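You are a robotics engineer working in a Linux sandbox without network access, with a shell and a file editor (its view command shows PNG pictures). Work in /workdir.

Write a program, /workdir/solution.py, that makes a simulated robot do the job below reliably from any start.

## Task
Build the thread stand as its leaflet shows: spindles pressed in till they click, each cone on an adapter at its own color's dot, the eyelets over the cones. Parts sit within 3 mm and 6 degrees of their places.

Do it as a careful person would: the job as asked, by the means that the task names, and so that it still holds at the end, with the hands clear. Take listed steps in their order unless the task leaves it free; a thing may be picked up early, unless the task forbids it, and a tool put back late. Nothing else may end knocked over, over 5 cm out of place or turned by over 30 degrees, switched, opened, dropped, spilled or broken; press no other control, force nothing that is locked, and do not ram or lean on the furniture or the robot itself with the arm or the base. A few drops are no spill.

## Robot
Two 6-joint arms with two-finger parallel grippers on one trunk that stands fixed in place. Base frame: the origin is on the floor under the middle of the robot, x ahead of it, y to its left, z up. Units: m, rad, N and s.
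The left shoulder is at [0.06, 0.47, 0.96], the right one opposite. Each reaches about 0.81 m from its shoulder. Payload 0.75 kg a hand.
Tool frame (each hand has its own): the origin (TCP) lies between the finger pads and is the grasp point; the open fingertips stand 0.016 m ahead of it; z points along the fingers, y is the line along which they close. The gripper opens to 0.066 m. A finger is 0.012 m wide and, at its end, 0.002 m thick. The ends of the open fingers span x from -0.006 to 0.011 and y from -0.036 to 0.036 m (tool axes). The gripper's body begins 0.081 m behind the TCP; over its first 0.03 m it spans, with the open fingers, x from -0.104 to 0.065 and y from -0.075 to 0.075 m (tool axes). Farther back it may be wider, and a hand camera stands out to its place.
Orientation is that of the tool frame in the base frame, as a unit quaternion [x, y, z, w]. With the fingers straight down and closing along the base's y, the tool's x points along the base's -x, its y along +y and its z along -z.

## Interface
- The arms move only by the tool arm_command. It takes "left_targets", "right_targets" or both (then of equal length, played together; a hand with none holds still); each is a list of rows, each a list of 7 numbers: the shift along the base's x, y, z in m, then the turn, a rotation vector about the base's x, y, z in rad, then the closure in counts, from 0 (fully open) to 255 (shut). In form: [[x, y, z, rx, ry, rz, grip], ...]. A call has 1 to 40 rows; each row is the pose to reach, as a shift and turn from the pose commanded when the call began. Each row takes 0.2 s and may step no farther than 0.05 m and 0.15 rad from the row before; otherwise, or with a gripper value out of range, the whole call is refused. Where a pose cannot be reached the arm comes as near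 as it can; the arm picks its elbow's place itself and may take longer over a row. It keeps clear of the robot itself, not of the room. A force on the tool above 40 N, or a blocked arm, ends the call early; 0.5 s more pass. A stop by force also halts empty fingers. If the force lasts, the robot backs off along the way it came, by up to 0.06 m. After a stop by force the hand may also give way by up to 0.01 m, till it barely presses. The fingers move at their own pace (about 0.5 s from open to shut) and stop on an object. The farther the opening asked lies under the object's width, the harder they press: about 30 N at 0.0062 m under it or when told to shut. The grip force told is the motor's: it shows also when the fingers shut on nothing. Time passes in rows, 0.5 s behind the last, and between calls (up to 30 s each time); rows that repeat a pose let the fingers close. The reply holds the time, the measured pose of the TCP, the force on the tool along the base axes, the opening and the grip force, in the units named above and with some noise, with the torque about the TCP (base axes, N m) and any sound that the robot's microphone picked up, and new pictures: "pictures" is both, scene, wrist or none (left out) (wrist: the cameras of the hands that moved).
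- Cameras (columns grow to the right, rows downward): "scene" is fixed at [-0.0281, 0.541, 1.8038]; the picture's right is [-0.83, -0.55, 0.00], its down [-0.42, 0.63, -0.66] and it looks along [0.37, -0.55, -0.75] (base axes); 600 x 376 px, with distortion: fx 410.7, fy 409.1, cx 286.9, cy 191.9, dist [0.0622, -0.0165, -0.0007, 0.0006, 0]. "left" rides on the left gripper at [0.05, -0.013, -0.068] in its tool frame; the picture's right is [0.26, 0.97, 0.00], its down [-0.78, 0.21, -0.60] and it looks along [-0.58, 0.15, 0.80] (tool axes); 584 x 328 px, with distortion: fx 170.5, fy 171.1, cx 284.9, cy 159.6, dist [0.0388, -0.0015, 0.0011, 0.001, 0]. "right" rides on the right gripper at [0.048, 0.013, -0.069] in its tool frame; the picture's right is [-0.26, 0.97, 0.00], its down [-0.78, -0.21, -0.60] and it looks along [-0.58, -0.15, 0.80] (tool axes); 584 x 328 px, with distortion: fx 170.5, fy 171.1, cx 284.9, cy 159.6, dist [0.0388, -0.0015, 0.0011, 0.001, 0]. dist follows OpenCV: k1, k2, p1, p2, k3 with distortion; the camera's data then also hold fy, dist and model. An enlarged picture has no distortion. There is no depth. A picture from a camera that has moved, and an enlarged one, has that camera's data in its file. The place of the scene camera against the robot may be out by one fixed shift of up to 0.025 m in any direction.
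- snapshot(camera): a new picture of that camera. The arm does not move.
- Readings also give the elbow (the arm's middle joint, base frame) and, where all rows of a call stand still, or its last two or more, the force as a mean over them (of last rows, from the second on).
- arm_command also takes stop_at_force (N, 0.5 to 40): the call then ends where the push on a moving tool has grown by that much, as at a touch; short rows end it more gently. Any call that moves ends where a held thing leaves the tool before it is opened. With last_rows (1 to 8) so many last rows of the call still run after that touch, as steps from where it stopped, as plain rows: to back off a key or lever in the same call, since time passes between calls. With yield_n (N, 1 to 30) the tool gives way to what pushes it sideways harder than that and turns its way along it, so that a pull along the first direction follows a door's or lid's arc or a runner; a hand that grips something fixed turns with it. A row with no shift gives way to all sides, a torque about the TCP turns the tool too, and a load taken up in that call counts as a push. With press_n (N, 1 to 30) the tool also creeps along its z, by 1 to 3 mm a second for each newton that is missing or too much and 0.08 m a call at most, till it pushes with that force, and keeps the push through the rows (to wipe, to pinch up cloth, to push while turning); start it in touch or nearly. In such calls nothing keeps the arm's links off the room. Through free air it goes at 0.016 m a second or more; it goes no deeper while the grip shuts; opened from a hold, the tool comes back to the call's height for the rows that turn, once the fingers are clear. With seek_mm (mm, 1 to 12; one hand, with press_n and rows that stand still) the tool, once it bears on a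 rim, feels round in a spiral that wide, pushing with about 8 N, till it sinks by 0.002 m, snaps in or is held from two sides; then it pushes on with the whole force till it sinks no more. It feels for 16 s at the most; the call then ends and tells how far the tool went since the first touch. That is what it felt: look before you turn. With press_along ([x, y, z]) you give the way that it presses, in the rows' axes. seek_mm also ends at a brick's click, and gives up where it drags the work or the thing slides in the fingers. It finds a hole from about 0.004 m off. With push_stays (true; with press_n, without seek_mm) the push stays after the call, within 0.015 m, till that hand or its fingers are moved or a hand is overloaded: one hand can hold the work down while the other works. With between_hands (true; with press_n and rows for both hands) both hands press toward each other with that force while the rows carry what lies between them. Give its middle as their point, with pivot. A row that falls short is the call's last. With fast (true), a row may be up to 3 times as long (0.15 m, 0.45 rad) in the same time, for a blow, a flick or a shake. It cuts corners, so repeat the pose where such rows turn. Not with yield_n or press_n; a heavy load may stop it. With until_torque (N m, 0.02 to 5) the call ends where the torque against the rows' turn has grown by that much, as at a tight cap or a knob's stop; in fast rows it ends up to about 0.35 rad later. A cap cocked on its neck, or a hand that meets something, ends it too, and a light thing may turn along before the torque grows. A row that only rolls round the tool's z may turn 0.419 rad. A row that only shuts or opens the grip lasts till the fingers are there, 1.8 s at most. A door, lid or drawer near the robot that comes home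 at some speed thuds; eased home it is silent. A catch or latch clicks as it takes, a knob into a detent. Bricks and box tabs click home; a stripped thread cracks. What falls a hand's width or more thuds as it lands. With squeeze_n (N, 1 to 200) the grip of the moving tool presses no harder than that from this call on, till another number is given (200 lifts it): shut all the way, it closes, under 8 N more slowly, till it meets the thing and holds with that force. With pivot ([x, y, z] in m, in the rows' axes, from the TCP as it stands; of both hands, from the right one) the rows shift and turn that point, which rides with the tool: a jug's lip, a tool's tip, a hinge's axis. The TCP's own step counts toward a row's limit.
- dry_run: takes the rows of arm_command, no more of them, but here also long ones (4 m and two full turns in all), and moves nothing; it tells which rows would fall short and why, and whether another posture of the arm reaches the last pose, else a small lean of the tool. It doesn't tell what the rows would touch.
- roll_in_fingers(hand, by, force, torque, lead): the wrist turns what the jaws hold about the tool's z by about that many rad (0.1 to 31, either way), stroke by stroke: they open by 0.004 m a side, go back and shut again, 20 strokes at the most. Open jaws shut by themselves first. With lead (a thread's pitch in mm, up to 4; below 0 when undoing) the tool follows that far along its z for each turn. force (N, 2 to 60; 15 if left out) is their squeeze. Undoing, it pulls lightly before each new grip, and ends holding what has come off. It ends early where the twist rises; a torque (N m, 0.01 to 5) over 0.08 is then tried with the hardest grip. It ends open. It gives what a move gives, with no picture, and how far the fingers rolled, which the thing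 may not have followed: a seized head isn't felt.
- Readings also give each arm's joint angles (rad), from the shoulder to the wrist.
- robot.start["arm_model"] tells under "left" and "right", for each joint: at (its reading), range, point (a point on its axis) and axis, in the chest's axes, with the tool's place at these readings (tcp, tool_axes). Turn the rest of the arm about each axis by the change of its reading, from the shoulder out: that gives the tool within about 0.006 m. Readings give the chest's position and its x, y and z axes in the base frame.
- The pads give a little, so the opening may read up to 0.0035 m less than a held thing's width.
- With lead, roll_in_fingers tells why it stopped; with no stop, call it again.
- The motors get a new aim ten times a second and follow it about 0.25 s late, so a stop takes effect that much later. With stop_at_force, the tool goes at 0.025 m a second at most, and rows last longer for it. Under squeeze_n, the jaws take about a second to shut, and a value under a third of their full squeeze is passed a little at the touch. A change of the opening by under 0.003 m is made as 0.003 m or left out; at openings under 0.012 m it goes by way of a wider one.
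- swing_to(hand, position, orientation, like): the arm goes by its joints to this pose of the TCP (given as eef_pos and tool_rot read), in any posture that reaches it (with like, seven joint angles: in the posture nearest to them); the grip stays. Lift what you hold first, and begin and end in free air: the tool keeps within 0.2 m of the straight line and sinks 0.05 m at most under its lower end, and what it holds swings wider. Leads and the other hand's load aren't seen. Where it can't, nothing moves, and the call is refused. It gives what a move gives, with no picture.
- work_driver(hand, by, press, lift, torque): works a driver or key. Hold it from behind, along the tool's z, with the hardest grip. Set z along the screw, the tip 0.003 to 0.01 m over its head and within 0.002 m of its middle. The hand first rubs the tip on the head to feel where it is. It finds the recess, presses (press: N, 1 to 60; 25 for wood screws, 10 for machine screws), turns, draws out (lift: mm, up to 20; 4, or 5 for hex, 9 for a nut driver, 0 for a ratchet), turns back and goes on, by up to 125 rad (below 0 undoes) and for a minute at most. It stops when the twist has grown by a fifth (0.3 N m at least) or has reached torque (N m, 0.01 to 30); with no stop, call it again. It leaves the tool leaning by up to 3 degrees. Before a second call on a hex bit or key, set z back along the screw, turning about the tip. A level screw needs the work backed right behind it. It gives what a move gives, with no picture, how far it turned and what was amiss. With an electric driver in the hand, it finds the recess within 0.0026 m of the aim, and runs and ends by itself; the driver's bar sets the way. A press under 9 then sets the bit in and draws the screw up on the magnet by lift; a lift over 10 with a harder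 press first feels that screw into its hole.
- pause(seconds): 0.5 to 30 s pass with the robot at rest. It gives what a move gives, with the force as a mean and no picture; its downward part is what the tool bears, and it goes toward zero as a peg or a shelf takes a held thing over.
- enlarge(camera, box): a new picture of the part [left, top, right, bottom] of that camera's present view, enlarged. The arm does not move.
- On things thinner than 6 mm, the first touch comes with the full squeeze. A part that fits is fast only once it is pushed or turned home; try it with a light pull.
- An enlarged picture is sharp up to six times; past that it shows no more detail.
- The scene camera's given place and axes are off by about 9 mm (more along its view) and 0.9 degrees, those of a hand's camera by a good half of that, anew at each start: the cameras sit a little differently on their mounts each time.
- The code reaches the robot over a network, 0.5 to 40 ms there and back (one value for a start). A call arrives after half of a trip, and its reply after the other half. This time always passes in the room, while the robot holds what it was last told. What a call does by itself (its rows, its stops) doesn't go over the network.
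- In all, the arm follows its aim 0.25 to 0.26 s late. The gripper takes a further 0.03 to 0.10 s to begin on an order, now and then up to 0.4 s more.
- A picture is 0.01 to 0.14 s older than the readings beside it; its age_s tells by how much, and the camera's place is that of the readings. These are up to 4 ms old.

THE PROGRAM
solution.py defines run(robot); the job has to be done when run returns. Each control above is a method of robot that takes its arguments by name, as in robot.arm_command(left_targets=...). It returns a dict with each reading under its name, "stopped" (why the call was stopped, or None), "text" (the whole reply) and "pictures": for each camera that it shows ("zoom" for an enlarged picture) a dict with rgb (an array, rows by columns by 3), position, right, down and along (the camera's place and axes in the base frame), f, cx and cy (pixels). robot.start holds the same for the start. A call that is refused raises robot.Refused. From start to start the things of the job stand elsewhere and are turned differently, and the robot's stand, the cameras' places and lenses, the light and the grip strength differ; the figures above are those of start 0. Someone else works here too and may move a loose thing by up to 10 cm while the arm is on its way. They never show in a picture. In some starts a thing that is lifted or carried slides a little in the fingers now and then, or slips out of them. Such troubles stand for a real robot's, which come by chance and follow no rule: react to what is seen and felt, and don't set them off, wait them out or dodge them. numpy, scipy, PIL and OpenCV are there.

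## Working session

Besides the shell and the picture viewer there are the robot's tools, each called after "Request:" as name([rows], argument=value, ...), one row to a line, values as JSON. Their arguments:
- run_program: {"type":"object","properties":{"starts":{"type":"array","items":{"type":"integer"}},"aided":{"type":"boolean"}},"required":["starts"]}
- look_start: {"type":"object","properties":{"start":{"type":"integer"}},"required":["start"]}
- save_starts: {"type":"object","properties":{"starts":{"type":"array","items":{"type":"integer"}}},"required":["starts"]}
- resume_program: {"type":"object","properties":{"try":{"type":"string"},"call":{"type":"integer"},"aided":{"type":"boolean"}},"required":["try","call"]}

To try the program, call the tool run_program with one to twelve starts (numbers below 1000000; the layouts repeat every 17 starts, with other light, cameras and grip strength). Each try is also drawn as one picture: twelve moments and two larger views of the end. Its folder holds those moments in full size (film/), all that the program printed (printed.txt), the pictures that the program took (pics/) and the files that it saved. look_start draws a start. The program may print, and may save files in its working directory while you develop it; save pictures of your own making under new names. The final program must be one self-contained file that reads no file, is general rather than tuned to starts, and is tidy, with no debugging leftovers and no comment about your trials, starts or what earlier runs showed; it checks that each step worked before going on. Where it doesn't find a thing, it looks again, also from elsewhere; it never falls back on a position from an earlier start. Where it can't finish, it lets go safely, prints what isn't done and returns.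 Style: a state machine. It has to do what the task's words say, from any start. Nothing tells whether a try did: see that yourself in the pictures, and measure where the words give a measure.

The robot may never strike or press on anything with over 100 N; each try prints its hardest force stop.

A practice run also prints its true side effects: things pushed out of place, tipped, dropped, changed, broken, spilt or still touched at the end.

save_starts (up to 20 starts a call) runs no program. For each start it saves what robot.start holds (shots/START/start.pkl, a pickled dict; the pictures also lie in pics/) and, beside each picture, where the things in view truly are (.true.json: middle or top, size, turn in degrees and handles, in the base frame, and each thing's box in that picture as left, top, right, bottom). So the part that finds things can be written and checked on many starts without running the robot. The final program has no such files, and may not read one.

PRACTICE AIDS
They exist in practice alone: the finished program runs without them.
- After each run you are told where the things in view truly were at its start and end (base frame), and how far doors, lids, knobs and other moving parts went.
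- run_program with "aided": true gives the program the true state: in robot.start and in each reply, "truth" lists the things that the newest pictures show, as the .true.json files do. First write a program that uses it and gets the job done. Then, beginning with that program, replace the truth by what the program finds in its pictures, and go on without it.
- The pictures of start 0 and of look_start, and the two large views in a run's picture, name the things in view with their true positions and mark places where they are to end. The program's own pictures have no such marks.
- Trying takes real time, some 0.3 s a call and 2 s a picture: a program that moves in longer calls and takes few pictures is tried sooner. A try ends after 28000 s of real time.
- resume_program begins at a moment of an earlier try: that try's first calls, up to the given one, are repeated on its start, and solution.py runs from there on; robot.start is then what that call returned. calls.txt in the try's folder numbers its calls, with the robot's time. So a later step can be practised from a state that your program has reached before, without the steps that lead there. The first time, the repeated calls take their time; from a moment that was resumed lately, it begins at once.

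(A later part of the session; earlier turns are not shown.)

```bash
cd /workdir/dev; cat arm.py belief.py; cat harness.py lg.py ov.py ed.py
```

```text
from belief import *

# ---------------------------------------------------------------- arms

STIFFNESS = np.array([110, 250, 235, 50, 80, 12])
# How far each joint gives to gravity for each metre that upper arm, forearm and hand reach out from it.
DROOP = np.array([(0, 52, 0, 0, 0, 0), (0, 37, 29, 0, 0, 0), (0, 11, 17, 43, 27, 0)]) * 1e-3
# How far each joint trails its aim when it bears no load.
FRICTION = np.array([5.2, 1.7, 2.6, 2.4, 0.8, 3.9]) * 1e-3
OFFSET_DOUBT = np.array([1.3, 1.1, 1.6, 2.8, 2.2, 3.3]) * DEG
OFFSET_DRIFT = np.array([0.15, 0.2, 0.25, 0.5, 0.5, 0.5]) * DEG
AIM_DOUBT = 0.004
JOINT_SIGNS = {"left": np.array([-1, 1, 1, -1, 1, -1]), "right": np.ones(6)}
COUNTS_PER_M, SHUT, EMPTY = 3876, 255, 0.4 * MM


class Arm(Frame):
    """The true tool frame of one arm: its joint readings, corrected by learnt offsets."""

    def __init__(self, belief, robot, side):
        self.robot, self.side, self.offset = robot, side, np.zeros(6)
        self.read(robot.start)
        reach = jacobian(side, self.joints, self.reading[:3, 3])[:3] / (9 * MM)
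        super().__init__(belief, np.eye(4), np.linalg.inv(np.diag(OFFSET_DOUBT ** -2) + reach.T @ reach))
        self.stickiness, self.servo_doubt = np.ones(6), np.tile(np.diag([AIM_DOUBT, 0.3]) ** 2, (6, 1, 1))
        self.aim = self.aim_for(self.posture)
        self.closure, self.load, self.grip, self.clicked = 0, None, None, False
        self.camera = Camera(belief, robot, side, self)

    def read(self, reply):
        self.joints = np.delete(reply[self.side + "_joint angles"], 2) * JOINT_SIGNS[self.side]
        self.reading = tool_at(self.side, self.joints)
        self.width, self.force = reply[self.side + "_grip_width"], np.array(reply[self.side + "_force"])

    def nudge(self, d):
        self.offset = self.offset + d

    @property
    def posture(self):
        return self.joints + self.offset

    @property
    def pose(self):
        return tool_at(self.side, self.posture)

    def slope(self, point):
        J = np.zeros((6, len(self.belief.cov)))
        J[:, self.index] = jacobian(self.side, self.posture, point)
        return J

    def body(self, q=None):
        """The (shape, pose) pairs of hand and arm, as they are or at a posture."""
        points, _, tool = chain(self.side, self.posture if q is None else q)
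        links = [(LINK, along(points[k + 1] - points[k], points[k])) for k in (1, 2)]
        return [(fingers(self.width), tool), (PALM[self.side], tool)] + links

    def slip_doubt(self):
        """Covariance of how the load may slide and swing between the pads in one carry."""
        return spread((2 * MM, 0.6 * MM, 2 * MM), (1.5 * DEG, 4 * DEG, 1.5 * DEG), pivot=-self.load.local[:3, 3])

    def aim_for(self, q, heading=0):
        """What to ask of the soft joints so that they come to the true posture q, turning the way of `heading`."""
        points, axes, tool = chain(self.side, q)
        links = np.diff(np.r_[points[1:4], [tool[:3, 3]]], axis=0)
        droop = (DROOP * (np.cross(links, EZ) @ axes.T)).sum(0)
        return q - self.offset + droop + heading * self.stickiness * (FRICTION + np.abs(droop) / 2)

    def learn_servo(self, q, heading):
        """Correct each joint's aim and friction by how far it stopped short of q."""
        trail = (self.aim_for(q, heading) - self.aim_for(q)) / self.stickiness
        H = np.c_[np.abs(heading), trail]
        link = np.einsum("jab,jb->ja", self.servo_doubt, H)
        gain = link / ((link * H).sum(1, keepdims=True) + 0.0012 ** 2)
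        self.servo_doubt -= gain[:, :, None] * link[:, None, :]
        shortfall = (q - self.posture).clip(-0.015, 0.015)
        self.aim = self.aim - gain[:, 0] * shortfall
        self.stickiness = (self.stickiness + gain[:, 1] * shortfall).clip(0.4, 2.5)

    def command(self, rows):
        """Play rows with the present closure; tells whether they ran to their end."""
        before = self.joints
        rows = [[*map(float, row), self.closure] for row in rows]
        reply = self.robot.arm_command(**{self.side + "_targets": rows}, pictures="none")
        self.read(reply)
        self.clicked |= any(line.startswith("heard") and ("snap" in line or "click" in line)
                            for line in reply["text"].splitlines())
        travelled = np.abs(self.joints - before).sum() + 0.02
        self.loosen(np.diag(OFFSET_DRIFT ** 2) * travelled / 2)
        self.servo_doubt += np.diag([0.003, 0.05]) ** 2 * min(travelled, 1)
        if self.load:
            self.load.loosen(self.slip_doubt() * min(travelled, 1))
        if reply["stopped"]:
            self.aim = self.aim_for(self.posture)
            self.servo_doubt[:, 0, 0] += AIM_DOUBT ** 2
        return not reply["stopped"]

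    def send(self, aims):
        aims = spaced(self.side, [self.aim, *aims], 0.045, 0.14)
        for k in range(0, len(aims), 40):
            start, self.aim = tool_at(self.side, self.aim), aims[k:k + 40][-1]
            if not self.command([gap(tool_at(self.side, q), start) for q in aims[k:k + 40]]):
                return False
        return True

    def leading(self, postures):
        """The aims that take the joints through closely spaced postures, and the way each joint last turns."""
        aims, last, heading = [], self.posture, np.zeros(6)
        for q in postures:
            moves = np.abs(q - last) > 0.001
            heading, last = np.where(moves, np.sign(q - last), heading), np.where(moves, q, last)
            aims.append(self.aim_for(q, heading))
        return aims, heading

    def follow(self, postures, free=True):
        """Go through the postures and rest at the last; `free` says that nothing is touched there."""
        aims, heading = self.leading(postures)
        arrived = self.send(aims + 2 * aims[-1:] + [self.aim_for(postures[-1])])
        if free and arrived:
            self.learn_servo(postures[-1], heading)
        return arrived

    def glide(self, T, step=0.012, free=True):
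        """Take the true tool to T in a straight line."""
        return self.follow(line_of_postures(self.side, self.pose, T, step), free)

    def travel(self, way):
        return self.follow(spaced(self.side, way, 0.03, 0.1))

    def push(self, q, point, force):
        """Aim so far past the posture q that a point of the hand bears on what it touches with just this force."""
        J = jacobian(self.side, q, point)
        heading = np.sign(np.linalg.solve(J, np.r_[force, 0, 0, 0]))
        return self.send(np.linspace(self.aim, self.aim_for(q, heading) + force @ J[:3] / STIFFNESS, 4)[[1, 2, 3, 3]])

    def relax(self):
        """Stop bearing on anything."""
        return self.send([self.aim_for(self.posture)])

    def open_to(self, width):
        self.closure = int(np.clip((OPEN - width) * COUNTS_PER_M, 0, SHUT))
        self.command(np.zeros((2, 6)))


def spaced(side, postures, shift_step, turn_step):
    """The postures after the first, with as many between them as keep the tool's steps within bounds."""
    out = []
    for a, b in zip(postures, postures[1:]):
        for n in range(1, 200):
            qs = np.linspace(a, b, n + 1)
            tools = [tool_at(side, q) for q in qs]
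            steps = np.array([gap(T, S) for T, S in zip(tools[1:], tools)]).reshape(-1, 2, 3)
            if (np.linalg.norm(steps, axis=2) < (shift_step, turn_step)).all():
                break
        out += list(qs[1:])
    return out


def line_of_postures(side, start, end, step):
    d = gap(end, start)
    n = int(max(np.linalg.norm(d[:3]), np.linalg.norm(d[3:]) * 0.2) / step) + 1
    return joints_for(side, np.array([moved(start, d * k / n) for k in range(1, n + 1)]))
from vis import *
from kin import *

# ---------------------------------------------------------------- what is where, and how surely


class Belief:
    """One Kalman filter over the arms' joint offsets, the cameras' mounts and the poses of all things."""

    def __init__(self):
        self.frames, self.cov = [], np.zeros((0, 0))

    def add(self, frame):
        self.frames.append(frame)
        self.cov = np.pad(self.cov, (0, 6))
        return slice(len(self.cov) - 6, len(self.cov))

    def saved(self):
        return self.cov.copy(), [dict(vars(frame)) for frame in self.frames]

    def restore(self, saved):
        self.cov = saved[0].copy()
        for frame, state in zip(self.frames, saved[1]):
            vars(frame).update(state)

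    def relation(self, thing, viewer):
        """How a thing's pose against the viewer depends on the error terms, and its covariance."""
        point = thing.pose[:3, 3]
        H = thing.slope(point) - viewer.slope(point)
        return H, H @ self.cov @ H.T

    def learn(self, H, info, pull, noise):
        """Take in a measurement of H @ errors plus noise, given as its information matrix and vector."""
        gain = self.cov @ H.T @ np.linalg.inv(np.eye(6) + info @ (H @ self.cov @ H.T + noise))
        step = gain @ pull
        self.cov = self.cov - gain @ info @ H @ self.cov
        self.cov = (self.cov + self.cov.T) / 2
        for frame in self.frames:
            frame.nudge(step[frame.index])


class Frame:
    """A pose that is estimated, in the room or riding on a parent frame."""

    def __init__(self, belief, T, cov, parent=None):
        self.belief, self.index = belief, belief.add(self)
        self.put(T, cov, parent)

    def put(self, T, cov, parent=None):
        """Forget what was known; T and cov are in the parent's axes."""
        self.local, self.parent = T, parent
        self.belief.cov[self.index] = 0
        self.belief.cov[:, self.index] = 0
        self.loosen(cov)

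    def loosen(self, cov):
        self.belief.cov[self.index, self.index] += cov

    def nudge(self, d):
        self.local = moved(self.local, d)

    @property
    def pose(self):
        return self.parent.pose @ self.local if self.parent else self.local

    def slope(self, point):
        """The shift and turn at a point riding on this frame, for each error term."""
        J = self.parent.slope(point) if self.parent else np.zeros((6, len(self.belief.cov)))
        axes = self.parent.pose[:3, :3] if self.parent else np.eye(3)
        J[:, self.index] = leverage_at(point - self.pose[:3, 3], axes)
        return J


class Camera(Frame):
    """A camera whose true mount is learnt from what it sees."""

    def __init__(self, belief, robot, name, arm=None):
        self.robot, self.name, self.arm, self.casts = robot, name, arm, []
        self.view = Picture(robot.start["pictures"][name])
        if arm:
            self.told_mount = inv(arm.reading) @ self.view.pose
            super().__init__(belief, self.told_mount, spread(5 * MM, 0.6 * DEG), arm)
        else:
            super().__init__(belief, self.view.pose, spread(14 * MM, 0.8 * DEG))

    def pixels(self, points):
        self.view.pose = self.pose
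        return self.view.project(points)

    def level_doubt(self, point):
        """Covariance of the table's height and slant at a point, as this camera sees it."""
        J = self.slope(point) * np.c_[[0, 0, 1, 1, 1, 0]]
        return J @ self.belief.cov @ J.T

    def shoot(self, points=None):
        """The data of a new picture: the whole view, or enlarged to what it takes to show the points."""
        size = np.array([self.view.width, self.view.height])
        part = 1.0
        if points is not None:
            pixels = self.pixels(points).clip(0, size)
            part = max((np.ptp(pixels, axis=0) / size).max() * 1.05, 1 / 6)
        if part > 0.8:
            return self.robot.snapshot(camera=self.name)["pictures"][self.name]
        corner = ((pixels.min(0) + pixels.max(0) - part * size) / 2).clip(0, size * (1 - part))
        box = [int(v) for v in np.r_[corner, corner + part * size]]
        return self.robot.enlarge(camera=self.name, box=box)["pictures"]["zoom"]

    def develop(self, data):
        """The picture, with the camera's estimated pose and its colour cast."""
        picture = Picture(data)
        if self.arm:
            self.arm.joints = joints_for(self.arm.side, picture.pose @ inv(self.told_mount))
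        picture.pose = self.pose
        table = picture.table_tone()
        if table is not None:
            self.casts.append(table)
        if self.casts:
            picture.cast[:2] = np.median(self.casts, axis=0)[:2]
        picture.cast[2] = picture.cast[2] if table is None else table[2]
        return picture

    def take(self, points=None):
        return self.develop(self.shoot(points))

    def measure(self, picture, thing, blockers, seen=None):
        """Fit the thing to a picture just taken and, if it is really there, learn from that."""
        picture.pose, T, kind = self.pose, thing.pose, thing.kind
        H, doubt = self.belief.relation(thing, self)
        doubt = 1.5 * doubt + kind.model_doubt
        found = (fit(picture, kind.shape, kind.paint, T, doubt, blockers) if seen is None
                 else refine(picture, kind.shape, kind.paint, seen, T, doubt, blockers))
        step = gap(found.pose, T)
        pull = np.linalg.solve(doubt, step)
        if not kind.tracks(found) or step @ pull > 25:
            return None
        self.belief.learn(H, found.info, pull + found.info @ step, kind.model_doubt)
        picture.pose = self.pose
        return found
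"""dev only: logging, state pickles, overlays"""
import os; os.environ['OMP_NUM_THREADS']=os.environ['OPENBLAS_NUM_THREADS']='1'
import resource,sys,time,pickle,glob,re,traceback
import job,shapes,kinds,belief,arm as armmod,bench as benchmod,plan
from job import *
from dbg import draw,label,mmdeg,sheet
cv2.setNumThreads(1)
np.set_printoptions(precision=2,suppress=True,linewidth=200)
SH={k:v for k,v in vars(shapes).items() if isinstance(v,Shape)}
LOG=None
def log(*a):
    if LOG: print(*a,file=LOG,flush=True)
class Rec:
    def __init__(s,r,n=0): s.r=r; s.start=r.start; s.n=n; s.truth=[]; s.Refused=getattr(r,'Refused',Exception); s.last=None; s.moves=[]
    def __getattr__(s,name):
        f=getattr(s.r,name)
        def call(**k):
            s.n+=1; r=f(**k); s.last=r
            if r.get('truth'): s.truth=r['truth']
            if name=='arm_command':
                side='left' if 'left_targets' in k else 'right'; rows=k[side+'_targets']
                s.moves.append((s.n,side,np.array(rows),r[side+'_joint angles'],r[side+'_eef_pos'],r[side+'_tool_rot'],r['stopped'],'press_n' in k,r['t'])); pickle.dump((s.moves,{a:b for a,b in s.start.items() if a!='pictures'}),open('moves.pkl','wb'))
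                ex={a:b for a,b in k.items() if a not in('left_targets','right_targets','pictures')}
                snd=[l for l in r['text'].split('\n') if not re.match(r'((t|left_\w+( \w+)?|right_\w+( \w+)?|chest \w+|truth|stops so far):|\w+ joints allow|stopped in row)',l) and l.strip()]
                log(f"#{s.n} {side[0]} {len(rows)} rows g{rows[-1][6]} {ex or ''} F{np.array(r[side+'_force'])} w{r[side+'_grip_width']*1e3:.1f} {r['stopped'] or ''} {' | '.join(snd)[:500]}")
            return r
        return call
class Pk(pickle.Pickler):
    def persistent_id(s,o):
        if isinstance(o,Rec): return 'robot'
        if o is CORNER[0]: return 'corner:'
        if isinstance(o,Shape): return 'shape:'+next((k for k,v in SH.items() if v is o),'THIMBLE')
        if isinstance(o,Kind): return 'kind:'+o.name
class Un(pickle.Unpickler):
    def persistent_load(s,p):
        if p=='robot': return s.robot
        a,b=p.split(':'); return CORNER[0] if a=='corner' else SH[b] if a=='shape' else KINDS.get(b)
def load(fn,robot=None):
    u=Un(open(fn,'rb')); u.robot=robot; return u.load()
def save(b,fn): Pk(open(fn,'wb')).dump(b)
def desc(g):
    pt=apply(g.pose,(PAD_MIDDLE,0,.006))
    return f"h{pt[2]*1e3:.0f} w{g.width*1e3:.0f}/{g.opening*1e3:.0f} l{np.sign(-g.pose[2,0]+1e-9)*angle(g.pose[:3,2],-EZ)/DEG:.0f} c{g.cost:.1f}"
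REC=None; PIC={}
def flush():
    if PIC.get('im') is not None: cv2.imwrite(f"ov/{PIC['n']:03d}.jpg",label(PIC['im'],f"{PIC['n']} "+' '.join(PIC['txt'])),[1,88])
    PIC.clear()
def install():
    M0=Camera.measure; G0=Arm.glide; T0=Arm.travel
    def measure(s,picture,thing,blockers,seen=None):
        T=inv(s.pose)@thing.pose; f=M0(s,picture,thing,blockers,seen)
        if PIC.get('p') is not picture: flush(); PIC.update(p=picture,n=REC.n,im=None,txt=[])
        d=gap(inv(s.pose)@thing.pose,T); picture.pose=s.pose
        PIC['im']=draw(picture,[thing.solid],blockers=blockers,im=PIC['im'],col=(255,0,255) if f else (0,0,255)); PIC['txt'].append(thing.kind.name[:4]+(f'{f.share:.2f}' if f else 'X'))
        log(f"   #{REC.n} {s.name} {'new ' if seen is not None else ''}{thing.kind.name} "+(f"sh{f.share:.2f} cov{f.cover:.2f} sup{f.support:.0f} d{mmdeg(d)}" if f else 'FAILED'))
        return f
    def glide(s,T,*a,**k):
        r=G0(s,T,*a,**k); log(f'      glide miss {mmdeg(gap(s.pose,T))}'); return r
    def travel(s,way):
        r=T0(s,way); log(f'      travel {len(way)-1} legs miss {mmdeg(gap(s.pose,tool_at(s.side,way[-1])))} q{s.joints} off{s.offset/DEG} st{s.stickiness}'); return r
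    S0=Builder.sight; P0=Arm.push; H0=Builder.take_hold
    def sight(s,camera):
        r=S0(s,camera); log(f'      sight {camera.name} h{s.height/MM:.1f} miss{s.mouth_miss/MM} tilt{mmdeg(gap(s.part.pose,s.target@s.twist))[3:]} sd{s.height_doubt/MM:.2f}'); return r
    def push(s,q,point,force):
        z=s.pose[2,3]; r=P0(s,q,point,force); log(f'      push {-force[2]} sank {(z-s.pose[2,3])/MM:.1f} click {s.clicked}'); return r
    def take_hold(s,arm,g):
        log(f'      GRIP {arm.side} {desc(g)} at {s.part.middle} tilt {angle(s.part.pose[:3,2],EZ)/DEG:.0f}'); return H0(s,arm,g)
    Builder.sight=sight; Arm.push=push; Builder.take_hold=take_hold
    job.print=lambda *a:(print(f'#{REC.n}',*a),log('!!',*a))
    Camera.measure=measure; Arm.glide=glide; Arm.travel=travel
def run(robot,resume=None,until=lambda b:False,tweak=None):
    global LOG,REC
    LOG=open('log.txt','w'); os.makedirs('ov',exist_ok=True); os.makedirs('st',exist_ok=True); install()
    REC=Rec(robot,resume[1] if resume else 0); t0=time.time()
    b=load(sorted(glob.glob(f'/workdir/runs/{resume[0]}/st/{resume[1]:04d}_*'))[0],REC) if resume else Builder(REC)
    if tweak: tweak(b)
    try:
        while b.state is not State.END and not until(b):
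            k=sum(1 for s in b.steps if s.part)
            log(f"== call {REC.n} {b.state.name} {b.step.name if b.step else ''} done {k} wall {time.time()-t0:.0f} cpu {time.process_time():.0f}")
            save(b,f'st/{REC.n:04d}_{b.state.name}.pkl'); b.advance()
    except Exception: traceback.print_exc(file=sys.stdout)
    flush(); save(b,f'st/{REC.n:04d}_zend.pkl'); pickle.dump(REC.truth,open('truth.pkl','wb'))
    print(f'done {sum(1 for s in b.steps if s.part)} calls {REC.n} wall {time.time()-t0:.0f} cpu {time.process_time():.0f} rss {resource.getrusage(0).ru_maxrss//1024}')
"""lg.py RUN [from to]: condensed log"""
import sys,glob,re
def cond(run,lo=0,hi=10**9):
    out=[];n=0
    for l in open(run+'/log.txt'):
        l=l.rstrip()
        m=re.match(r'== call (\d+) (\w+) (.*) done',l)
        if m:
            n=int(m[1])
            if lo<=n<=hi and m[2]!='NEXT_STEP': out.append(('\n' if m[2] in('PICK','RECOVER','SURVEY') else ' | ')+(f'{n} {m[2][:5]} {m[3]}' if m[2]=='PICK' else f'{n} {m[2][:5]}'))
            continue
        if not lo<=n<=hi: continue
        if m:=re.match(r' +GRIP (\w)\w+ (.*) at .* tilt (\d+)',l): out.append(f' {m[1].upper()}:{m[2]} t{m[3]}')
        elif m:=re.match(r' +sight (\w)\w+ h(\S+) miss\[(.*)\] tilt',l): out.append(f' {"s" if m[1]=="s" else ""}{m[2]}/{sum(float(x)**2 for x in m[3].split())**.5:.1f}')
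        elif m:=re.match(r' +push (\S+) sank (\S+) click (\w)',l): out.append(f' P{float(m[1]):.0f}:{m[2]}{"*" if m[3]=="T" else ""}')
        elif m:=re.match(r' +#\d+ (\w)\w+ (new )?(.*) FAILED',l): out.append(f' x{m[1]}{m[3][:4]}')
        elif l.startswith('!!'): out.append(' '+l)
        elif m:=re.match(r'#(\d+) \w \d+ rows g(\d+).*w(\S+) (.*)',l):
            if m[4].strip(): out.append(f' <{m[1]} {m[4].strip()[:70]}>')
            if ' 2 rows g255' in l: out.append(f' w{m[3]}')
    return ''.join(out)
if __name__=='__main__':
    for run in sorted(glob.glob(f'/workdir/runs/{sys.argv[1]}*')): print(run,cond(run,*map(int,sys.argv[2:])))
"""ov.py RUN COLS SCALE n n n... (or a-b) -> v/a.png"""
import sys,glob,cv2
from dbg import sheet
run=sorted(glob.glob(f'/workdir/runs/{sys.argv[1]}*'))[0]; fs=[]
for a in sys.argv[4:]:
    lo,hi=(a.split('-')*2)[:2]
    fs+=[f for f in sorted(glob.glob(run+'/ov/*.jpg')) if int(lo)<=int(f.split('/')[-1][:-4])<=int(hi)]
ims=[cv2.imread(f) for f in fs]; ims=[cv2.resize(i,None,fx=600/i.shape[1],fy=600/i.shape[1],interpolation=cv2.INTER_AREA) if i.shape[1]>600 and len(ims)>2 else i for i in ims]
sheet(ims,int(sys.argv[2]),scale=float(sys.argv[3]))
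def sub(fn,a,b):
    s=open(fn).read(); assert s.count(a)==1,(fn,a[:60],s.count(a)); open(fn,'w').write(s.replace(a,b))
def between(fn,a,b,new):
    s=open(fn).read(); assert s.count(a)==1,(fn,a,s.count(a)); i=s.index(a); j=s.index(b,i+1) if b else len(s); open(fn,'w').write(s[:i]+new+s[j:])
```

```bash
cd /workdir/dev; cat vis.py
```

```text
from shapes import *
from collections import namedtuple

# ---------------------------------------------------------------- pictures

GAMMA = 2.2
BINS = 8

# Middle and tolerance of each material's warmth, hue and lightness (logarithms), against the table's.
PAINTS = {"table": ((0.00, 0.00, 0.0), (0.26, 0.10, 0.9)), "wood": ((0.02, -0.15, 0.4), (0.28, 0.095, 0.55)),
          "beige": ((-0.50, -0.10, 0.8), (0.16, 0.07, 0.6)), "grey": ((-0.77, 0.01, 0.3), (0.28, 0.10, 0.62)),
          "white": ((-0.70, 0.00, 1.0), (0.29, 0.09, 1.05)), "steel": ((-0.55, 0.04, 0.2), (0.40, 0.11, 1.3)),
          "tan": ((-0.34, -0.09, 0.8), (0.20, 0.10, 0.55)), "black": ((-0.75, 0.00, -0.6), (0.35, 0.20, 1.0)),
          "mint": ((-0.70, -0.45, 0.5), (0.35, 0.28, 1.0)),
          "red": ((0.45, 1.00, -0.2), (0.60, 0.55, 1.2)), "yellow": ((0.65, -1.10, 0.7), (0.70, 0.60, 1.2)),
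          "green": ((-0.95, -1.25, 0.4), (0.45, 0.55, 1.2)), "blue": ((-1.75, 0.16, 0.1), (0.55, 0.35, 1.2))}


class Picture:
    """One picture with its lens; `pose` is where its camera is taken to be."""

    def __init__(self, data):
        self.rgb = np.ascontiguousarray(data["rgb"])
        self.height, self.width = self.rgb.shape[:2]
        self.f = np.array([data["f"], data.get("fy", data["f"])], float)
        self.centre = np.array([data["cx"], data["cy"]], float) - 0.5
        self.dist = np.asarray(data.get("dist", np.zeros(5)), float)
        u, _, vt = np.linalg.svd(np.c_[data["right"], data["down"], data["along"]])
        self.pose = pose(u @ vt, data["position"])
        self.cast = np.float32([0.75, 0.0, 4.2])
        self.edge_maps, self.paint_maps = {}, {}

    @property
    def eye(self):
        return self.pose[:3, 3]

    @cached_property
    def light(self):
        """The picture in linear light, where a blurred edge keeps its true place."""
        return cv2.GaussianBlur((self.rgb.astype(np.float32) / 255) ** GAMMA, (0, 0), 0.8)

    @cached_property
    def tone(self):
        """Warmth, hue and lightness of each pixel."""
        red, green, blue = np.moveaxis(np.log(cv2.GaussianBlur(self.rgb.astype(np.float32), (0, 0), 0.8) + 4), 2, 0)
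        return np.dstack([red - blue, red + blue - 2 * green, green])

    def table_tone(self):
        """The tone of the table's top, if enough of it shows."""
        tone, (x, y) = self.tone[::4, ::4], self.footprint(4)
        bare = (x > 0.3) & (x < 0.7) & (np.abs(y) < 0.6) & (tone[..., 0] > 0.5) & (np.abs(tone[..., 1]) < 0.1)
        return np.median(tone[bare], axis=0) if bare.mean() > 0.03 else None

    def likeness(self, paint):
        """For each pixel, from 0 to 1, how much it looks like one of the materials named."""
        if paint not in self.paint_maps:
            misses = [cv2.transform(np.square(np.square((self.tone - (middle + self.cast)) / tolerance)), np.ones((1, 3)))
                      for middle, tolerance in np.float32([PAINTS[name] for name in paint.split()])]
            self.paint_maps[paint] = np.exp(-np.min(misses, axis=0))
        return self.paint_maps[paint]

    def silhouette(self, shape, T):
        mask = np.zeros((self.height, self.width), np.uint8)
        for corners in shape.corners:
            points = apply(T, corners)
            points = points[(points - self.eye) @ self.pose[:3, 2] > 0.005]
            if len(points) > 2:
                cv2.fillConvexPoly(mask, cv2.convexHull(self.project(points).round().astype(np.int32)), 1)
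        return mask > 0

    def project(self, points):
        local = apply(inv(self.pose), points)
        xy = (local[..., :2] / np.maximum(local[..., 2:], 1e-4)).clip(-3, 3)
        if self.dist.any():
            k1, k2, p1, p2, _ = self.dist
            x, y = xy[..., 0], xy[..., 1]
            r2 = x * x + y * y
            k = 1 + k1 * r2 + k2 * np.minimum(r2, 4) ** 2
            xy = np.stack([x * k + 2 * p1 * x * y + p2 * (r2 + 2 * x * x),
                           y * k + p1 * (r2 + 2 * y * y) + 2 * p2 * x * y], -1)
        return xy * self.f + self.centre

    def rays(self, pixels):
        bent = (np.asarray(pixels, float).reshape(-1, 2) - self.centre) / self.f
        xy = cv2.undistortPoints(bent[:, None], np.eye(3), self.dist)[:, 0]
        return unit(np.c_[xy, np.ones(len(xy))] @ self.pose[:3, :3].T)

    def on_level(self, pixels, z):
        rays = self.rays(pixels)
        return self.eye + rays * ((z - self.eye[2]) / np.minimum(rays[:, 2], -1e-3))[:, None]

    def footprint(self, step):
        """Where the ray of every so-manieth pixel meets the table's level: its x and its y."""
        rows, columns = np.mgrid[:self.height:step, :self.width:step]
        return self.on_level(np.c_[columns.ravel(), rows.ravel()], TABLE).T[:2].reshape(2, *rows.shape)

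    def over(self, front, back, right):
        """The pixels that look down onto the table's top between these edges."""
        x, y = self.footprint(4)
        within = ((x > front) & (x < back) & (y > right) & (y < 0.5)).astype(np.uint8)
        return cv2.resize(within, (self.width, self.height)) > 0

    def inside(self, pixels, margin=0):
        return ((pixels >= margin) & (pixels <= (self.width - 1 - margin, self.height - 1 - margin))).all(-1)

    def find_edges(self, pixels, normals, reach):
        """Offset along each normal to the best edge within reach (pixels), and that edge's strength."""
        n = int(np.ceil(reach)) + 2
        s = np.arange(-n, n + 1)
        line = pixels[:, None] + normals[:, None] * s[:, None]
        side = normals[:, None, ::-1] * (1.5, -1.5)
        profile = sum(sample(self.light, line + k * side) for k in (-1, 0, 1)) / 3
        slope = np.linalg.norm(profile[:, 2:] - profile[:, :-2], axis=2)
        shade = 255 * profile ** (1 / GAMMA)
        strength = np.linalg.norm(shade[:, 3:-1] - shade[:, 1:-3], axis=2) / 2
        peak = (slope[:, 1:-1] >= slope[:, :-2]) & (slope[:, 1:-1] >= slope[:, 2:])
        worth = peak * np.sqrt(strength) * np.exp(-0.5 * (s[2:-2] / (0.6 * reach)) ** 2)
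        k, rows = worth.argmax(1), np.arange(len(pixels))
        a, b, c = slope[rows, k], slope[rows, k + 1], slope[rows, k + 2]
        fine = (0.5 * (a - c) / np.minimum(a - 2 * b + c, -1e-9)).clip(-0.5, 0.5)
        return s[k + 2] + fine, strength[rows, k] * (worth.max(1) > 0)

    def edge_map(self, scale):
        """For each edge direction, how clearly such an edge lies within about `scale` pixels."""
        if scale not in self.edge_maps:
            small = cv2.resize(self.rgb.astype(np.float32), (self.width // scale, self.height // scale),
                               interpolation=cv2.INTER_AREA)
            small = cv2.GaussianBlur(small, (0, 0), 1.0 if scale == 1 else 0.6)
            gx, gy = cv2.Sobel(small, cv2.CV_32F, 1, 0) / 8, cv2.Sobel(small, cv2.CV_32F, 0, 1) / 8
            xx, yy, xy = (gx * gx).sum(2), (gy * gy).sum(2), (gx * gy).sum(2)
            turn, power = 0.5 * np.arctan2(2 * xy, xx - yy), xx + yy
            clear = power / (power + 40 * scale ** 0.5)
            maps = np.zeros((BINS, len(small) + 2, small.shape[1] + 2), np.float16)
            for k in range(BINS):
                # The constant is 0.7 of the mean over all directions, so that mere clutter scores little.
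                maps[k, 1:-1, 1:-1] = cv2.GaussianBlur(clear * (np.cos(turn - k * np.pi / BINS) ** 6 - 0.22), (0, 0), 0.8)
            self.edge_maps[scale] = maps
        return self.edge_maps[scale]

    def edge_score(self, pixels, bins, scale):
        maps = self.edge_map(scale)
        ratio = np.array([maps.shape[2] - 2, maps.shape[1] - 2]) / (self.width, self.height)
        cell = ((pixels + 0.5) * ratio + 1).clip(0, (maps.shape[2] - 1, maps.shape[1] - 1)).astype(int)
        return maps[bins, cell[..., 1], cell[..., 0]]


def sample(image, pixels):
    """The image's values at the pixels (any array that ends in column and row)."""
    pixels = np.asarray(pixels, np.float32)
    grid = pixels.reshape(-1, pixels.shape[-2], 2)
    out = cv2.remap(image, grid, None, cv2.INTER_LINEAR, borderMode=cv2.BORDER_REPLICATE)
    return out.reshape(pixels.shape[:-1] + image.shape[2:])


def mosaic(whole, parts, region):
    """The data of one large picture of the region's points, stitched from a whole view and enlarged parts of it."""
    whole, f = Picture(whole), min(part["f"] for part in parts)
    span = (whole.project(region).clip(0, (whole.width - 1, whole.height - 1)) - whole.centre) / whole.f * f
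    centre, size = -span.min(0), np.ptp(span, axis=0).astype(int).tolist()

    def warped(picture, image, border):
        turned = whole.pose[:3, :3].T @ picture.pose[:3, :3]
        maps = cv2.initUndistortRectifyMap(lens(picture.f, picture.centre), picture.dist, turned, lens((f, f), centre),
                                           size, cv2.CV_32FC1)
        return cv2.remap(image.astype(np.float32), *maps, cv2.INTER_LINEAR, borderMode=border)

    ground = warped(whole, whole.rgb, cv2.BORDER_REPLICATE)
    total, weight = ground * 1e-3, 1e-3
    for tile in map(Picture, parts):
        inset = cv2.distanceTransform(np.pad(np.ones_like(tile.rgb[1:-1, 1:-1, 0]), 1), cv2.DIST_C, 3).clip(0, 30)
        share, part = warped(tile, inset, cv2.BORDER_CONSTANT), warped(tile, tile.rgb, cv2.BORDER_REPLICATE)
        total += share[..., None] * part * np.median((ground[share > 0] + 1) / (part[share > 0] + 1), axis=0)
        weight = weight + share[..., None]
    return dict(parts[0], rgb=(total / weight).clip(0, 255).round().astype(np.uint8), f=f, fy=f,
                cx=centre[0] + 0.5, cy=centre[1] + 0.5)


def lens(f, centre):
    return np.array([[f[0], 0, centre[0]], [0, f[1], centre[1]], [0, 0, 1]])


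def grown(mask, pixels):
    return cv2.dilate(mask.astype(np.uint8), np.ones((2 * pixels + 1,) * 2)) > 0


def hidden_by(blockers, eye, points, slack=0.7 * MM):
    """Which points are hidden from the eye by any of the (shape, pose) pairs."""
    hidden = np.zeros(len(points), bool)
    rays = points - eye
    for shape, T in blockers:
        middle, radius = shape.ball
        to = apply(T, middle) - eye
        t = (rays @ to / (rays * rays).sum(1)).clip(0, 1)
        near = ~hidden & (np.linalg.norm(rays * t[:, None] - to, axis=1) < radius + slack)
        if near.any():
            back = inv(T)
            ahead = points[near] - unit(rays[near]) * 4 * slack
            hidden[near] = shape.hides(apply(back, eye), apply(back, ahead), slack)
    return hidden


# ---------------------------------------------------------------- fitting shapes to pictures

Outline = namedtuple("Outline", "points pixels normals weights")
Fit = namedtuple("Fit", "pose info support share cover")


def leverage_at(offset, axes):
    """Takes a shift and turn in the given axes to the shift and turn at a point `offset` from the pivot."""
    M = np.zeros((6, 6))
    M[:3, :3] = M[3:, 3:] = axes
    M[:3, 3:] = np.cross(axes.T, offset).T
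    return M


def spread(shifts, turns, axes=np.eye(3), pivot=(0, 0, 0)):
    """Covariance of a pose from its doubt along and about some axes, turning about an offset pivot."""
    M = leverage_at(-np.asarray(pivot, float), axes)
    doubt = np.r_[np.broadcast_to(shifts, 3), np.broadcast_to(turns, 3)]
    return M @ np.diag(np.maximum(doubt, 1e-5) ** 2) @ M.T


def outline(picture, shape, T, blockers):
    points, tangents, weights = shape.contour(apply(inv(T), picture.eye))
    points, tangents = apply(T, points), tangents @ T[:3, :3].T
    pixels = picture.project(points)
    shown = picture.inside(pixels, 3)
    shown[shown] = ~hidden_by(blockers, picture.eye, points[shown])
    points, pixels = points[shown], pixels[shown]
    step = picture.project(points + tangents[shown] * shape.step * MM * 0.1) - pixels
    crowding = np.minimum(1, np.linalg.norm(step, axis=1) * 10 / 2.5)
    return Outline(points, pixels, unit(step)[:, ::-1] * (1, -1), weights[shown] * crowding)


def leverage(picture, line, origin):
    """Pixels that each outline point moves along its normal for a shift or turn of the shape."""
    slope = np.stack([((picture.project(line.points + e * 1e-5) - line.pixels) * line.normals).sum(1) / 1e-5
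                      for e in np.eye(3)], 1)
    return np.c_[slope, np.cross(line.points - origin, slope)]


def core_in_view(picture, shape, T, blockers):
    points = apply(T, shape.core)
    return points[picture.inside(picture.project(points)) & ~hidden_by(blockers, picture.eye, points)]


def search(picture, shape, paint, T, cov, blockers, keep=3):
    """The few poses within the doubt `cov` of T that match the picture's edges and colours best."""
    line, core = outline(picture, shape, T, blockers), core_in_view(picture, shape, T, blockers)
    if len(line.points) < 12 or len(core) < 4:
        return [T]
    J = leverage(picture, line, T[:3, 3])
    blur = np.sqrt(((J @ cov) * J).sum(1).mean())
    if blur < 1.5:
        return [T]
    rng = np.random.default_rng(0)
    some = rng.permutation(len(line.points))[:110]
    arms = np.r_[line.points[some], rng.permutation(core)[:30]] - T[:3, 3]
    weights = line.weights[some] / line.weights[some].sum()
    bins = np.round(np.arctan2(line.normals[some, 1], line.normals[some, 0]) / np.pi * BINS).astype(int) % BINS
    root = np.linalg.cholesky(cov)
    _, gain, modes = np.linalg.svd(J @ root / np.sqrt(len(J)), full_matrices=False)
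    size = np.ptp(line.pixels, axis=0).max()
    scale = int(np.clip(2 ** np.round(np.log2(max(1, min(blur / 3, size / 24)))), 1, 8))
    tries = np.r_[np.zeros((1, 6)), rng.normal(size=(int(np.clip(150 * (blur / scale) ** 2, 400, 8000)), 6)) * 1.2]
    scales = [scale] + [s for s in (8, 4, 2, 1) if s <= scale] + [1]
    for level, scale in enumerate(scales):
        d = tries @ root.T
        pixels = picture.project(T[:3, 3] + d[:, None, :3]
                                 + arms @ Rotation.from_rotvec(d[:, 3:]).as_matrix().transpose(0, 2, 1))
        score = (picture.edge_score(pixels[:, :len(some)], bins, scale) @ weights - 0.002 * (tries ** 2).sum(1)
                 + 0.3 * sample(picture.likeness(paint), pixels[:, len(some):]).mean(1))
        last = level == len(scales) - 1
        best = distinct(tries, tries @ modes.T * gain, score, 3 if last else 0.7 * scale, keep if last else 24)
        jitter = rng.normal(size=(len(best), 40, 6)) * np.minimum(0.6, 0.55 * scale / gain) @ modes
        jitter[:, 0] = 0
        tries = (best[:, None] + jitter).reshape(-1, 6)
    return [moved(T, root @ b) for b in best]


def distinct(items, places, scores, apart, count):
    """The items with the best scores, leaving out those whose place is near that of a better one."""
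    order, chosen = np.argsort(-scores)[:600], []
    while len(order) and len(chosen) < count:
        chosen.append(order[0])
        order = order[np.linalg.norm(places[order] - places[order[0]], axis=1) > apart]
    return items[chosen]


def refine(picture, shape, paint, T, prior, cov, blockers):
    """Pull the shape's outline onto the nearest edges, held back by the prior pose and its doubt."""
    stiff = np.linalg.inv(cov)
    for reach in (5, 4, 3, 2.5, 2.5):
        line = outline(picture, shape, T, blockers)
        if not len(line.points):
            return Fit(prior, np.zeros((6, 6)), 0.0, 0.0, 0.0)
        J = leverage(picture, line, T[:3, 3])
        offset, strength = picture.find_edges(line.pixels, line.normals, reach)
        weights, pull, d = line.weights * ((strength - 1.5) / 4).clip(0, 1), stiff @ gap(prior, T), np.zeros(6)
        for width in (reach / 3, reach / 4.5, reach / 6):
            w = weights / (1 + ((offset - J @ d) / width) ** 2) ** 1.5
            info = J.T @ (J * w[:, None])
            d = np.linalg.solve(info + stiff, J.T @ (w * offset) + pull)
        T = moved(T, d)
    support = weights @ np.exp(-0.5 * ((offset - J @ d) / 0.7) ** 2)
    core = core_in_view(picture, shape, T, blockers)
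    cover = sample(picture.likeness(paint), picture.project(core)).mean() if len(core) else 0.0
    return Fit(T, info, support, support / max(line.weights.sum(), 1.0), cover)


def fit(picture, shape, paint, T, cov, blockers, keep=3):
    """The shape's pose near T that suits the picture best, with the evidence for it."""
    stiff = np.linalg.inv(cov)
    fits = [refine(picture, shape, paint, start, T, cov, blockers)
            for start in search(picture, shape, paint, T, cov, blockers, keep)]
    return max(fits, key=lambda f: merit(f) - 0.5 * gap(f.pose, T) @ stiff @ gap(f.pose, T))


def merit(found):
    return found.support * (found.share * found.cover) ** 0.5
```

```bash
cd /workdir/dev; cat shapes.py; cat paper.py pp.sh
```

```text
from geo import *
from functools import cached_property, lru_cache
from scipy.spatial import ConvexHull

# ---------------------------------------------------------------- shapes


class Shape:
    """A rigid thing as convex solids, sharp edges and round walls. Built in mm, kept in m."""

    def __init__(self, step=1.5, grain=5.0):
        self.step, self.grain = step, grain
        self.solids, self.corners, self.walls, self.painted = [], [], [], slice(None)
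        self.points, self.tangents, self.weights = np.zeros((0, 3)), np.zeros((0, 3)), np.zeros(0)

    def solid(self, corners):
        corners = np.asarray(corners, float) * MM
        self.solids.append(np.unique(ConvexHull(corners).equations.round(7), axis=0))
        self.corners.append(corners)
        return self

    def frustum(self, r0, z0, r1, z1, at=(0, 0), wall=True):
        a = np.linspace(0, 2 * np.pi, 20, endpoint=False)
        ring = np.c_[np.cos(a), np.sin(a)]
        self.solid(np.r_[np.c_[ring * r0 + at, z0 + 0 * a], np.c_[ring * r1 + at, z1 + 0 * a]])
        if wall:
            self.walls.append(np.r_[r0, z0, r1, z1, at] * MM)
        return self

    def box(self, lx, ly, z0, z1, at=(0, 0), corner=0.0):
        x, y, k = lx / 2, ly / 2, corner * 0.6
        return self.solid([(at[0] + sx * (x - dx), at[1] + sy * (y - dy), z) for sx in (-1, 1) for sy in (-1, 1)
                           for dx, dy in {(k, 0), (0, k)} for z in (z0, z1)])

    def edge(self, points, tangents, weight):
        self.points = np.r_[self.points, points * MM]
        self.tangents = np.r_[self.tangents, unit(tangents)]
        self.weights = np.r_[self.weights, np.full(len(points), weight)]
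        return self

    def line(self, a, b, weight=1.0, count=None):
        a, b = np.asarray(a, float), np.asarray(b, float)
        n = count or max(2, int(np.linalg.norm(b - a) / self.step))
        t = np.linspace(0, 1, n + 2)[1:-1, None]
        return self.edge(a + t * (b - a), np.tile(b - a, (n, 1)), weight)

    def circle(self, r, z, at=(0, 0), weight=1.0, count=None):
        a = np.linspace(0, 2 * np.pi, count or max(16, int(2 * np.pi * r / self.step)), endpoint=False)
        c, s = np.cos(a), np.sin(a)
        return self.edge(np.c_[at[0] + r * c, at[1] + r * s, z + 0 * a], np.c_[-s, c, 0 * a], weight)

    def outline(self, lx, ly, z, at=(0, 0), corner=0.0, weight=1.0, count=None):
        x, y = lx / 2, ly / 2
        for s in (-1, 1):
            self.line((at[0] - x + corner, at[1] + s * y, z), (at[0] + x - corner, at[1] + s * y, z), weight, count)
            self.line((at[0] + s * x, at[1] - y + corner, z), (at[0] + s * x, at[1] + y - corner, z), weight, count)
        return self

    def uprights(self, lx, ly, z0, z1, at=(0, 0), weight=1.0):
        for sx in (-1, 1):
            for sy in (-1, 1):
                x, y = at[0] + sx * lx / 2, at[1] + sy * ly / 2
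                self.line((x, y, z0), (x, y, z1), weight)
        return self

    @cached_property
    def vertices(self):
        return np.concatenate(self.corners)

    @cached_property
    def bounds(self):
        return self.vertices.min(0), self.vertices.max(0)

    @cached_property
    def ball(self):
        """Middle and radius of a ball round the whole shape."""
        middle = np.mean(self.bounds, axis=0)
        return middle, np.linalg.norm(self.vertices - middle, axis=1).max()

    @cached_property
    def cloud(self):
        """Points spread over the surface, about one grain apart."""
        points = [self.vertices]
        for corners in self.corners:
            for a, b, c in corners[ConvexHull(corners).simplices]:
                n = int(2 * max(np.linalg.norm(v) for v in (b - a, c - a, c - b)) / (self.grain * MM)) + 1
                u, v = np.mgrid[:n + 1, :n + 1].reshape(2, -1, 1) / n
                points.append((a + u * (b - a) + v * (c - a))[(u + v)[:, 0] < 1.001])
        points = np.concatenate(points)
        return points[np.unique(np.round(points / (self.grain * MM)), axis=0, return_index=True)[1]]

    @cached_property
    def core(self):
        """Some points well inside the shape, where a picture must show its colour."""
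        rng = np.random.default_rng(0)
        areas = np.array([ConvexHull(corners).area for corners in self.corners[self.painted]])
        points = []
        for corners, n in zip(self.corners[self.painted], np.round(72 * areas / areas.sum()).astype(int)):
            a, b = rng.choice(corners, (2, n))
            inset = min(0.2, 0.012 / self.ball[1])
            points.append((1 - inset) * (a + rng.random((n, 1)) ** 2 * (b - a)) + inset * corners.mean(0))
        return np.concatenate(points)

    def distance(self, points):
        """How far the points lie outside the shape (never overstated); negative inside."""
        return np.min([(points @ planes[:, :3].T + planes[:, 3]).max(-1) for planes in self.solids], axis=0)

    def hides(self, eye, points, slack=-0.15 * MM):
        """Which of the points lie behind one of the solids (grown by slack), seen from the eye."""
        hidden = np.zeros(len(points), bool)
        rays = points - eye
        for planes in self.solids:
            outside = planes[:, :3] @ eye + planes[:, 3] - slack
            rate = rays @ planes[:, :3].T
            t = -outside / np.where(np.abs(rate) < 1e-12, 1e-12, rate)
            hidden |= np.where(rate < 0, t, 0).max(1) < np.where(rate >= 0, t, 1).min(1)
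        return hidden

    def contour(self, eye):
        """Points, tangents and weights of the edges that show from the eye."""
        points, tangents, weights = [self.points], [self.tangents], [self.weights]
        for r0, z0, r1, z1, x, y in self.walls:
            ex, ey = eye[0] - x, eye[1] - y
            c = (r0 + (r1 - r0) / (z1 - z0) * (eye[2] - z0)) / max(np.hypot(ex, ey), 1e-9)
            if abs(c) >= 1:
                continue
            n = max(2, int(abs(z1 - z0) / MM / self.step))
            t = np.linspace(0, 1, n + 2)[1:-1, None]
            for a in np.arctan2(ey, ex) + np.array([-1, 1]) * np.arccos(c):
                low = np.array([x + r0 * np.cos(a), y + r0 * np.sin(a), z0])
                high = np.array([x + r1 * np.cos(a), y + r1 * np.sin(a), z1])
                points.append(low + t * (high - low))
                tangents.append(np.tile(unit(high - low), (n, 1)))
                weights.append(np.ones(n))
        points, tangents, weights = map(np.concatenate, (points, tangents, weights))
        shown = ~self.hides(eye, points)
        return points[shown], tangents[shown], weights[shown]


TABLE = 0.909
PLATE_TOP = 0.018
HOLES = [np.array([-0.0139, y, PLATE_TOP]) for y in (0.099, 0.033, -0.033, -0.099)]
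DOTS = [np.array([-0.0427, hole[1], 0.0185]) for hole in HOLES]
SOCKET_FLOOR, SOCKET_DEPTH = np.array([0.0342, 0.0, 0.006]), 0.032
RACK_TOP = 0.028
RACK_HOLES = [np.array([0.0, y, RACK_TOP]) for y in (0.111, 0.053, -0.005, -0.063)]
RACK_SLOT = np.array([0.0, -0.118, 0.006])
PEG, FLANGE, SPINDLE_TOP = 0.011, 0.004, 0.064
ADAPTER_TOP, CONE_TOP = 0.026, 0.082
MAST_SHOULDER, MAST_TOP = 0.140, 0.158
FINGERTIP = np.array([0.0035, 0.0, 0.016])
OPEN = 0.066


def base_shape():
    s = Shape(5.0, 8.0).box(100, 264, 4, 18, corner=8).box(21.5, 38, 18, 38, (34.2, 0), 3)
    s.outline(100, 264, 18, corner=9).outline(100, 264, 4, corner=9, weight=0.4)
    for hole, dot in zip(HOLES, DOTS):
        s.circle(4.2, 18, hole[:2] / MM, count=20).circle(4.95, 18.5, dot[:2] / MM, count=20)
    return s.outline(21.5, 38, 38, (34.2, 0), 3, 0.6, 8).outline(8.8, 24.9, 38, (34.2, 0), count=8)


def rack_shape():
    s = Shape(4.0, 5.0).box(48, 290, 0, 28, corner=4)
    return s.outline(48, 290, 28, corner=5).outline(48, 290, 0, corner=5, weight=0.4)


def spindle_shape():
    s = Shape(1.5, 3.0).frustum(4, -10, 4, 0).frustum(3, -11, 4, -10, wall=False).frustum(18, 0, 18, 4)
    s.frustum(5.5, 4, 5.5, 61).frustum(5.5, 61, 3.6, 64)
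    return s.circle(3, -11, weight=0.4).circle(18, 0).circle(18, 4).circle(3.6, 64, weight=0.6)


def adapter_shape():
    s = Shape(1.5, 3.0).frustum(12.6, 0, 10.4, 26).circle(12.6, 0).circle(10.4, 26)
    return s.circle(5.9, 26).circle(5.9, 0)


def cone_shape():
    s = Shape(2.5, 4.0).frustum(23, 0, 23, 3).frustum(22, 3, 16.1, 70).frustum(16.1, 70, 15, 72, wall=False)
    s.painted = slice(1, 2)
    s.frustum(10.5, 72, 9.6, 82).circle(23, 0).circle(16.1, 70, weight=0.4)
    return s.circle(10.5, 72, weight=0.6).circle(9.6, 82).circle(6.35, 82).circle(13.3, 0)


def mast_shape():
    s = Shape(3.0, 4.0).box(8, 24, 0, 140).box(8, 14, 140, 156.5).box(5, 11, 156.5, 158)
    s.uprights(8, 24, 2, 140).outline(8, 24, 140, count=6).uprights(8, 14, 140, 156.5)
    return s.outline(5, 11, 158, weight=0.6, count=4).outline(5, 21, 0, count=6)


def bar_shape():
    s = Shape(3.0, 4.0).box(20, 32, 0, 16, corner=2).box(10, 208, 0, 6)
    for z in (0, 16):
        s.outline(19.8, 31.8, z, corner=2, count=8).outline(8.6, 14.8, z, count=6)
    s.outline(9.9, 208, 6.3).outline(9.9, 208, 0.2, weight=0.5)
    for hole in HOLES:
        at = (-48.1, hole[1] / MM)
        s.frustum(6, 2, 6, 4.3, at, wall=False).box(38, 2.6, 2, 4.3, (-24, at[1]))
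        s.circle(6, 4.3, at).circle(2.9, 4.3, at, count=10)
        for d in (-1.35, 1.35):
            s.line((-41, at[1] + d, 3.3), (-8, at[1] + d, 3.3), 0.6)
    return s


def turned_shape(step, *profile):
    """A round thing from its (radius, height) pairs."""
    s = Shape(step, 2 * step)
    for low, high in zip(profile, profile[1:]):
        s.frustum(*low, *high)
    return s.circle(*profile[0]).circle(*profile[-1])


def leaflet_shape():
    s = Shape(8.0, 20.0).solid([(x, y, z) for x, z in ((-93, 0), (96, 0), (42, 265)) for y in (-210, 210)])
    for x, z in ((-93, 0), (42, 265)):
        s.line((x, -210, z), (x, 210, z))
    return s.line((-93, -210, 0), (42, -210, 265)).line((-93, 210, 0), (42, 210, 265))


@lru_cache(maxsize=None)
def finger_shape(tenths):
    """Both fingers in the tool's frame, with the tips so many tenths of a mm apart."""
    s = Shape(1.5, 4.0)
    for side in (-1, 1):
        def corner(near, outer, back):
            return (3.5 + (5 + 0.2 * back if near else -5 - 0.355 * back),
                    side * (tenths / 20 + (1.8 + 0.45 * back if outer else 0.1 * back)), 16 - back)
        root = [(x, side * (tenths / 20 + y), z) for x, z in ((-27, -56), (26, -56), (-17, -81), (17, -81))
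                for y in (7, 29)]
        s.solid([corner(near, outer, back) for near in (0, 1) for outer in (0, 1) for back in (0, 52)])
        s.solid([corner(near, outer, 52) for near in (0, 1) for outer in (0, 1)] + root)
        for near, outer, weight in ((0, 0, 1), (0, 1, 1), (1, 1, 1), (1, 0, 0.5)):
            s.line(corner(near, outer, 0), corner(near, outer, 30), weight)
        s.line(corner(0, 0, 0), corner(1, 0, 0), 2.0, 8)
    return s


def fingers(width):
    return finger_shape(int(round(width / MM * 10)))


def palm_shape(side):
    """The rest of the hand: rail, hand camera, motor, the large camera on its stalk, and the wrist."""
    s = Shape(grain=8.0).box(44, 154, -113, -81).box(50, 24, -94, -68, (43, 13 if side == "right" else -13))
    s.box(70, 40, -150, -108, (-12, 0)).box(40, 20, -140, -118, (-58, 0)).box(60, 60, -225, -150)
    return s.solid([(x, y, z) for x, z in ((-104, -97), (-118, -122), (-78, -143), (-62, -118)) for y in (-27, 27)])


BASE, RACK, SPINDLE, ADAPTER = base_shape(), rack_shape(), spindle_shape(), adapter_shape()
CONE, MAST, BAR = cone_shape(), mast_shape(), bar_shape()
LEAFLET, VASE = leaflet_shape(), turned_shape(5.0, (36, 0), (55, 65), (47, 110), (25, 155), (35, 201))
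DISH, SPOOL = turned_shape(5.0, (32, 0), (58, 18), (70, 42)), turned_shape(2.0, (14, 0), (14, 42))
THIMBLE = turned_shape(1.5, (10, 0), (8, 18), (5, 22))
LINK = Shape(grain=15.0).frustum(45, -40, 45, 320)
PALM = {side: palm_shape(side) for side in ("left", "right")}
"""dry run of the real state machine on recorded surveys with perfect moves and no pictures"""
from harness import *
import harness
OUT=[]
def follow(s,postures,free=True): s.joints=postures[-1]-s.offset; return True
def open_to(s,w):
    s.closure=SHUT if w==0 else 0; s.width=s.want if w==0 else w
def push(s,q,p,f): s.clicked=True; return True
Arm.follow=follow; Arm.open_to=open_to; Arm.push=push; Arm.relax=lambda s:True
Camera.take=lambda s,points=None:None
for n in ('review','track','measure','look_for','study','panorama'): setattr(Bench,n,lambda *a,**k:True)
Builder.sight=lambda s,c:True; Builder.height_doubt=0
H0=Builder.take_hold
def take_hold(s,arm,g):
    arm.want=g.width; OUT.append(f'{arm.side[0].upper()}:{desc(g)}'); return H0(s,arm,g)
Builder.take_hold=take_hold
def timed(cls,name,tag):
    f=getattr(cls,name)
    def g(*a,**k):
        t=time.process_time(); r=f(*a,**k); t=time.process_time()-t
        if tag=='route':
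            if r is None: OUT.append('ROUTE-FAIL')
            if t>2: OUT.append(f'route {t:.0f}s')
        elif tag!='pick' or t>2 or r is not a[1]: OUT.append(f'{tag} {r.cost:.1f}'+(f'{r.choice[:2,3]} yaw{yaw_of(r.choice)/DEG:.0f}' if tag=='LAY' and r.choice is not None else f'{r.choice[0][:3,3]-(a[0].bench.front,0,TABLE)}' if tag=='pass' and r.choice else '')+(f' {t:.0f}s' if t>2 else ''))
        return r
    setattr(cls,name,g)
timed(Plan,'laying','LAY'); timed(Plan,'picking','pick'); timed(Plan,'passing','pass'); timed(job,'route','route')
L0=Builder.line_up
def line_up(s):
    r=L0(s); a=s.holder; OUT.append(f'seat {s.plan(s.part).seating(a.grip).cost:.1f} q{np.round(a.posture,1)}'.replace('  ',' ')); return r
Builder.line_up=line_up
def paper(L,only=None):
    Plan.pass_costs.clear()
    B=load(f'../data/sv{L}.pkl'); B.state=State.NEXT_STEP; lines=[f'== L{L}']; t0=time.process_time()
    while B.state is not State.END:
        try:
            if len(OUT)>22: raise Setback('LOOP')
            B.state=getattr(B,B.state.name.lower())()
        except Setback as e:
            OUT.append(f'!!! {B.state.name} {e}'); save(B,f'../data/fail{L}_{B.steps.index(B.step)}.pkl')
            part=B.part or next(iter(B.bench.loose(B.step.name)),None) or Thing(B.bench.belief,KINDS[B.step.name],np.eye(4),spread(0,0))
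            for a in B.bench.arms: a.load=None; a.joints=B.rest_posture(a)-a.offset
            part.put(B.step.seat,spread(0,0),B.host); B.step.part=part; B.state=State.NEXT_STEP
        if B.state is State.NEXT_STEP and OUT: lines.append(f'{B.step.name[:7]:7} '+' '.join(OUT)); OUT.clear()
    print('\n'.join(lines)+f'\ncpu {time.process_time()-t0:.0f}',flush=True)
if __name__=='__main__':
    from multiprocessing import Pool
    with Pool(2) as P: P.map(paper,[int(a) for a in sys.argv[1:]] or range(17),1)
timeout 570 python paper.py "$@" > ../v/paper.txt; grep -v "^\(yellow\|green\|blue\|adapter\|red\)[^!L]*$" ../v/paper.txt | sed 's/ q\[[^]]*\]//; s/\(pick [0-9.]*\( [0-9]*s\)\? \)*\(pick [0-9.]*\( [0-9]*s\)\?\)/\3/' | cut -c1-260
```

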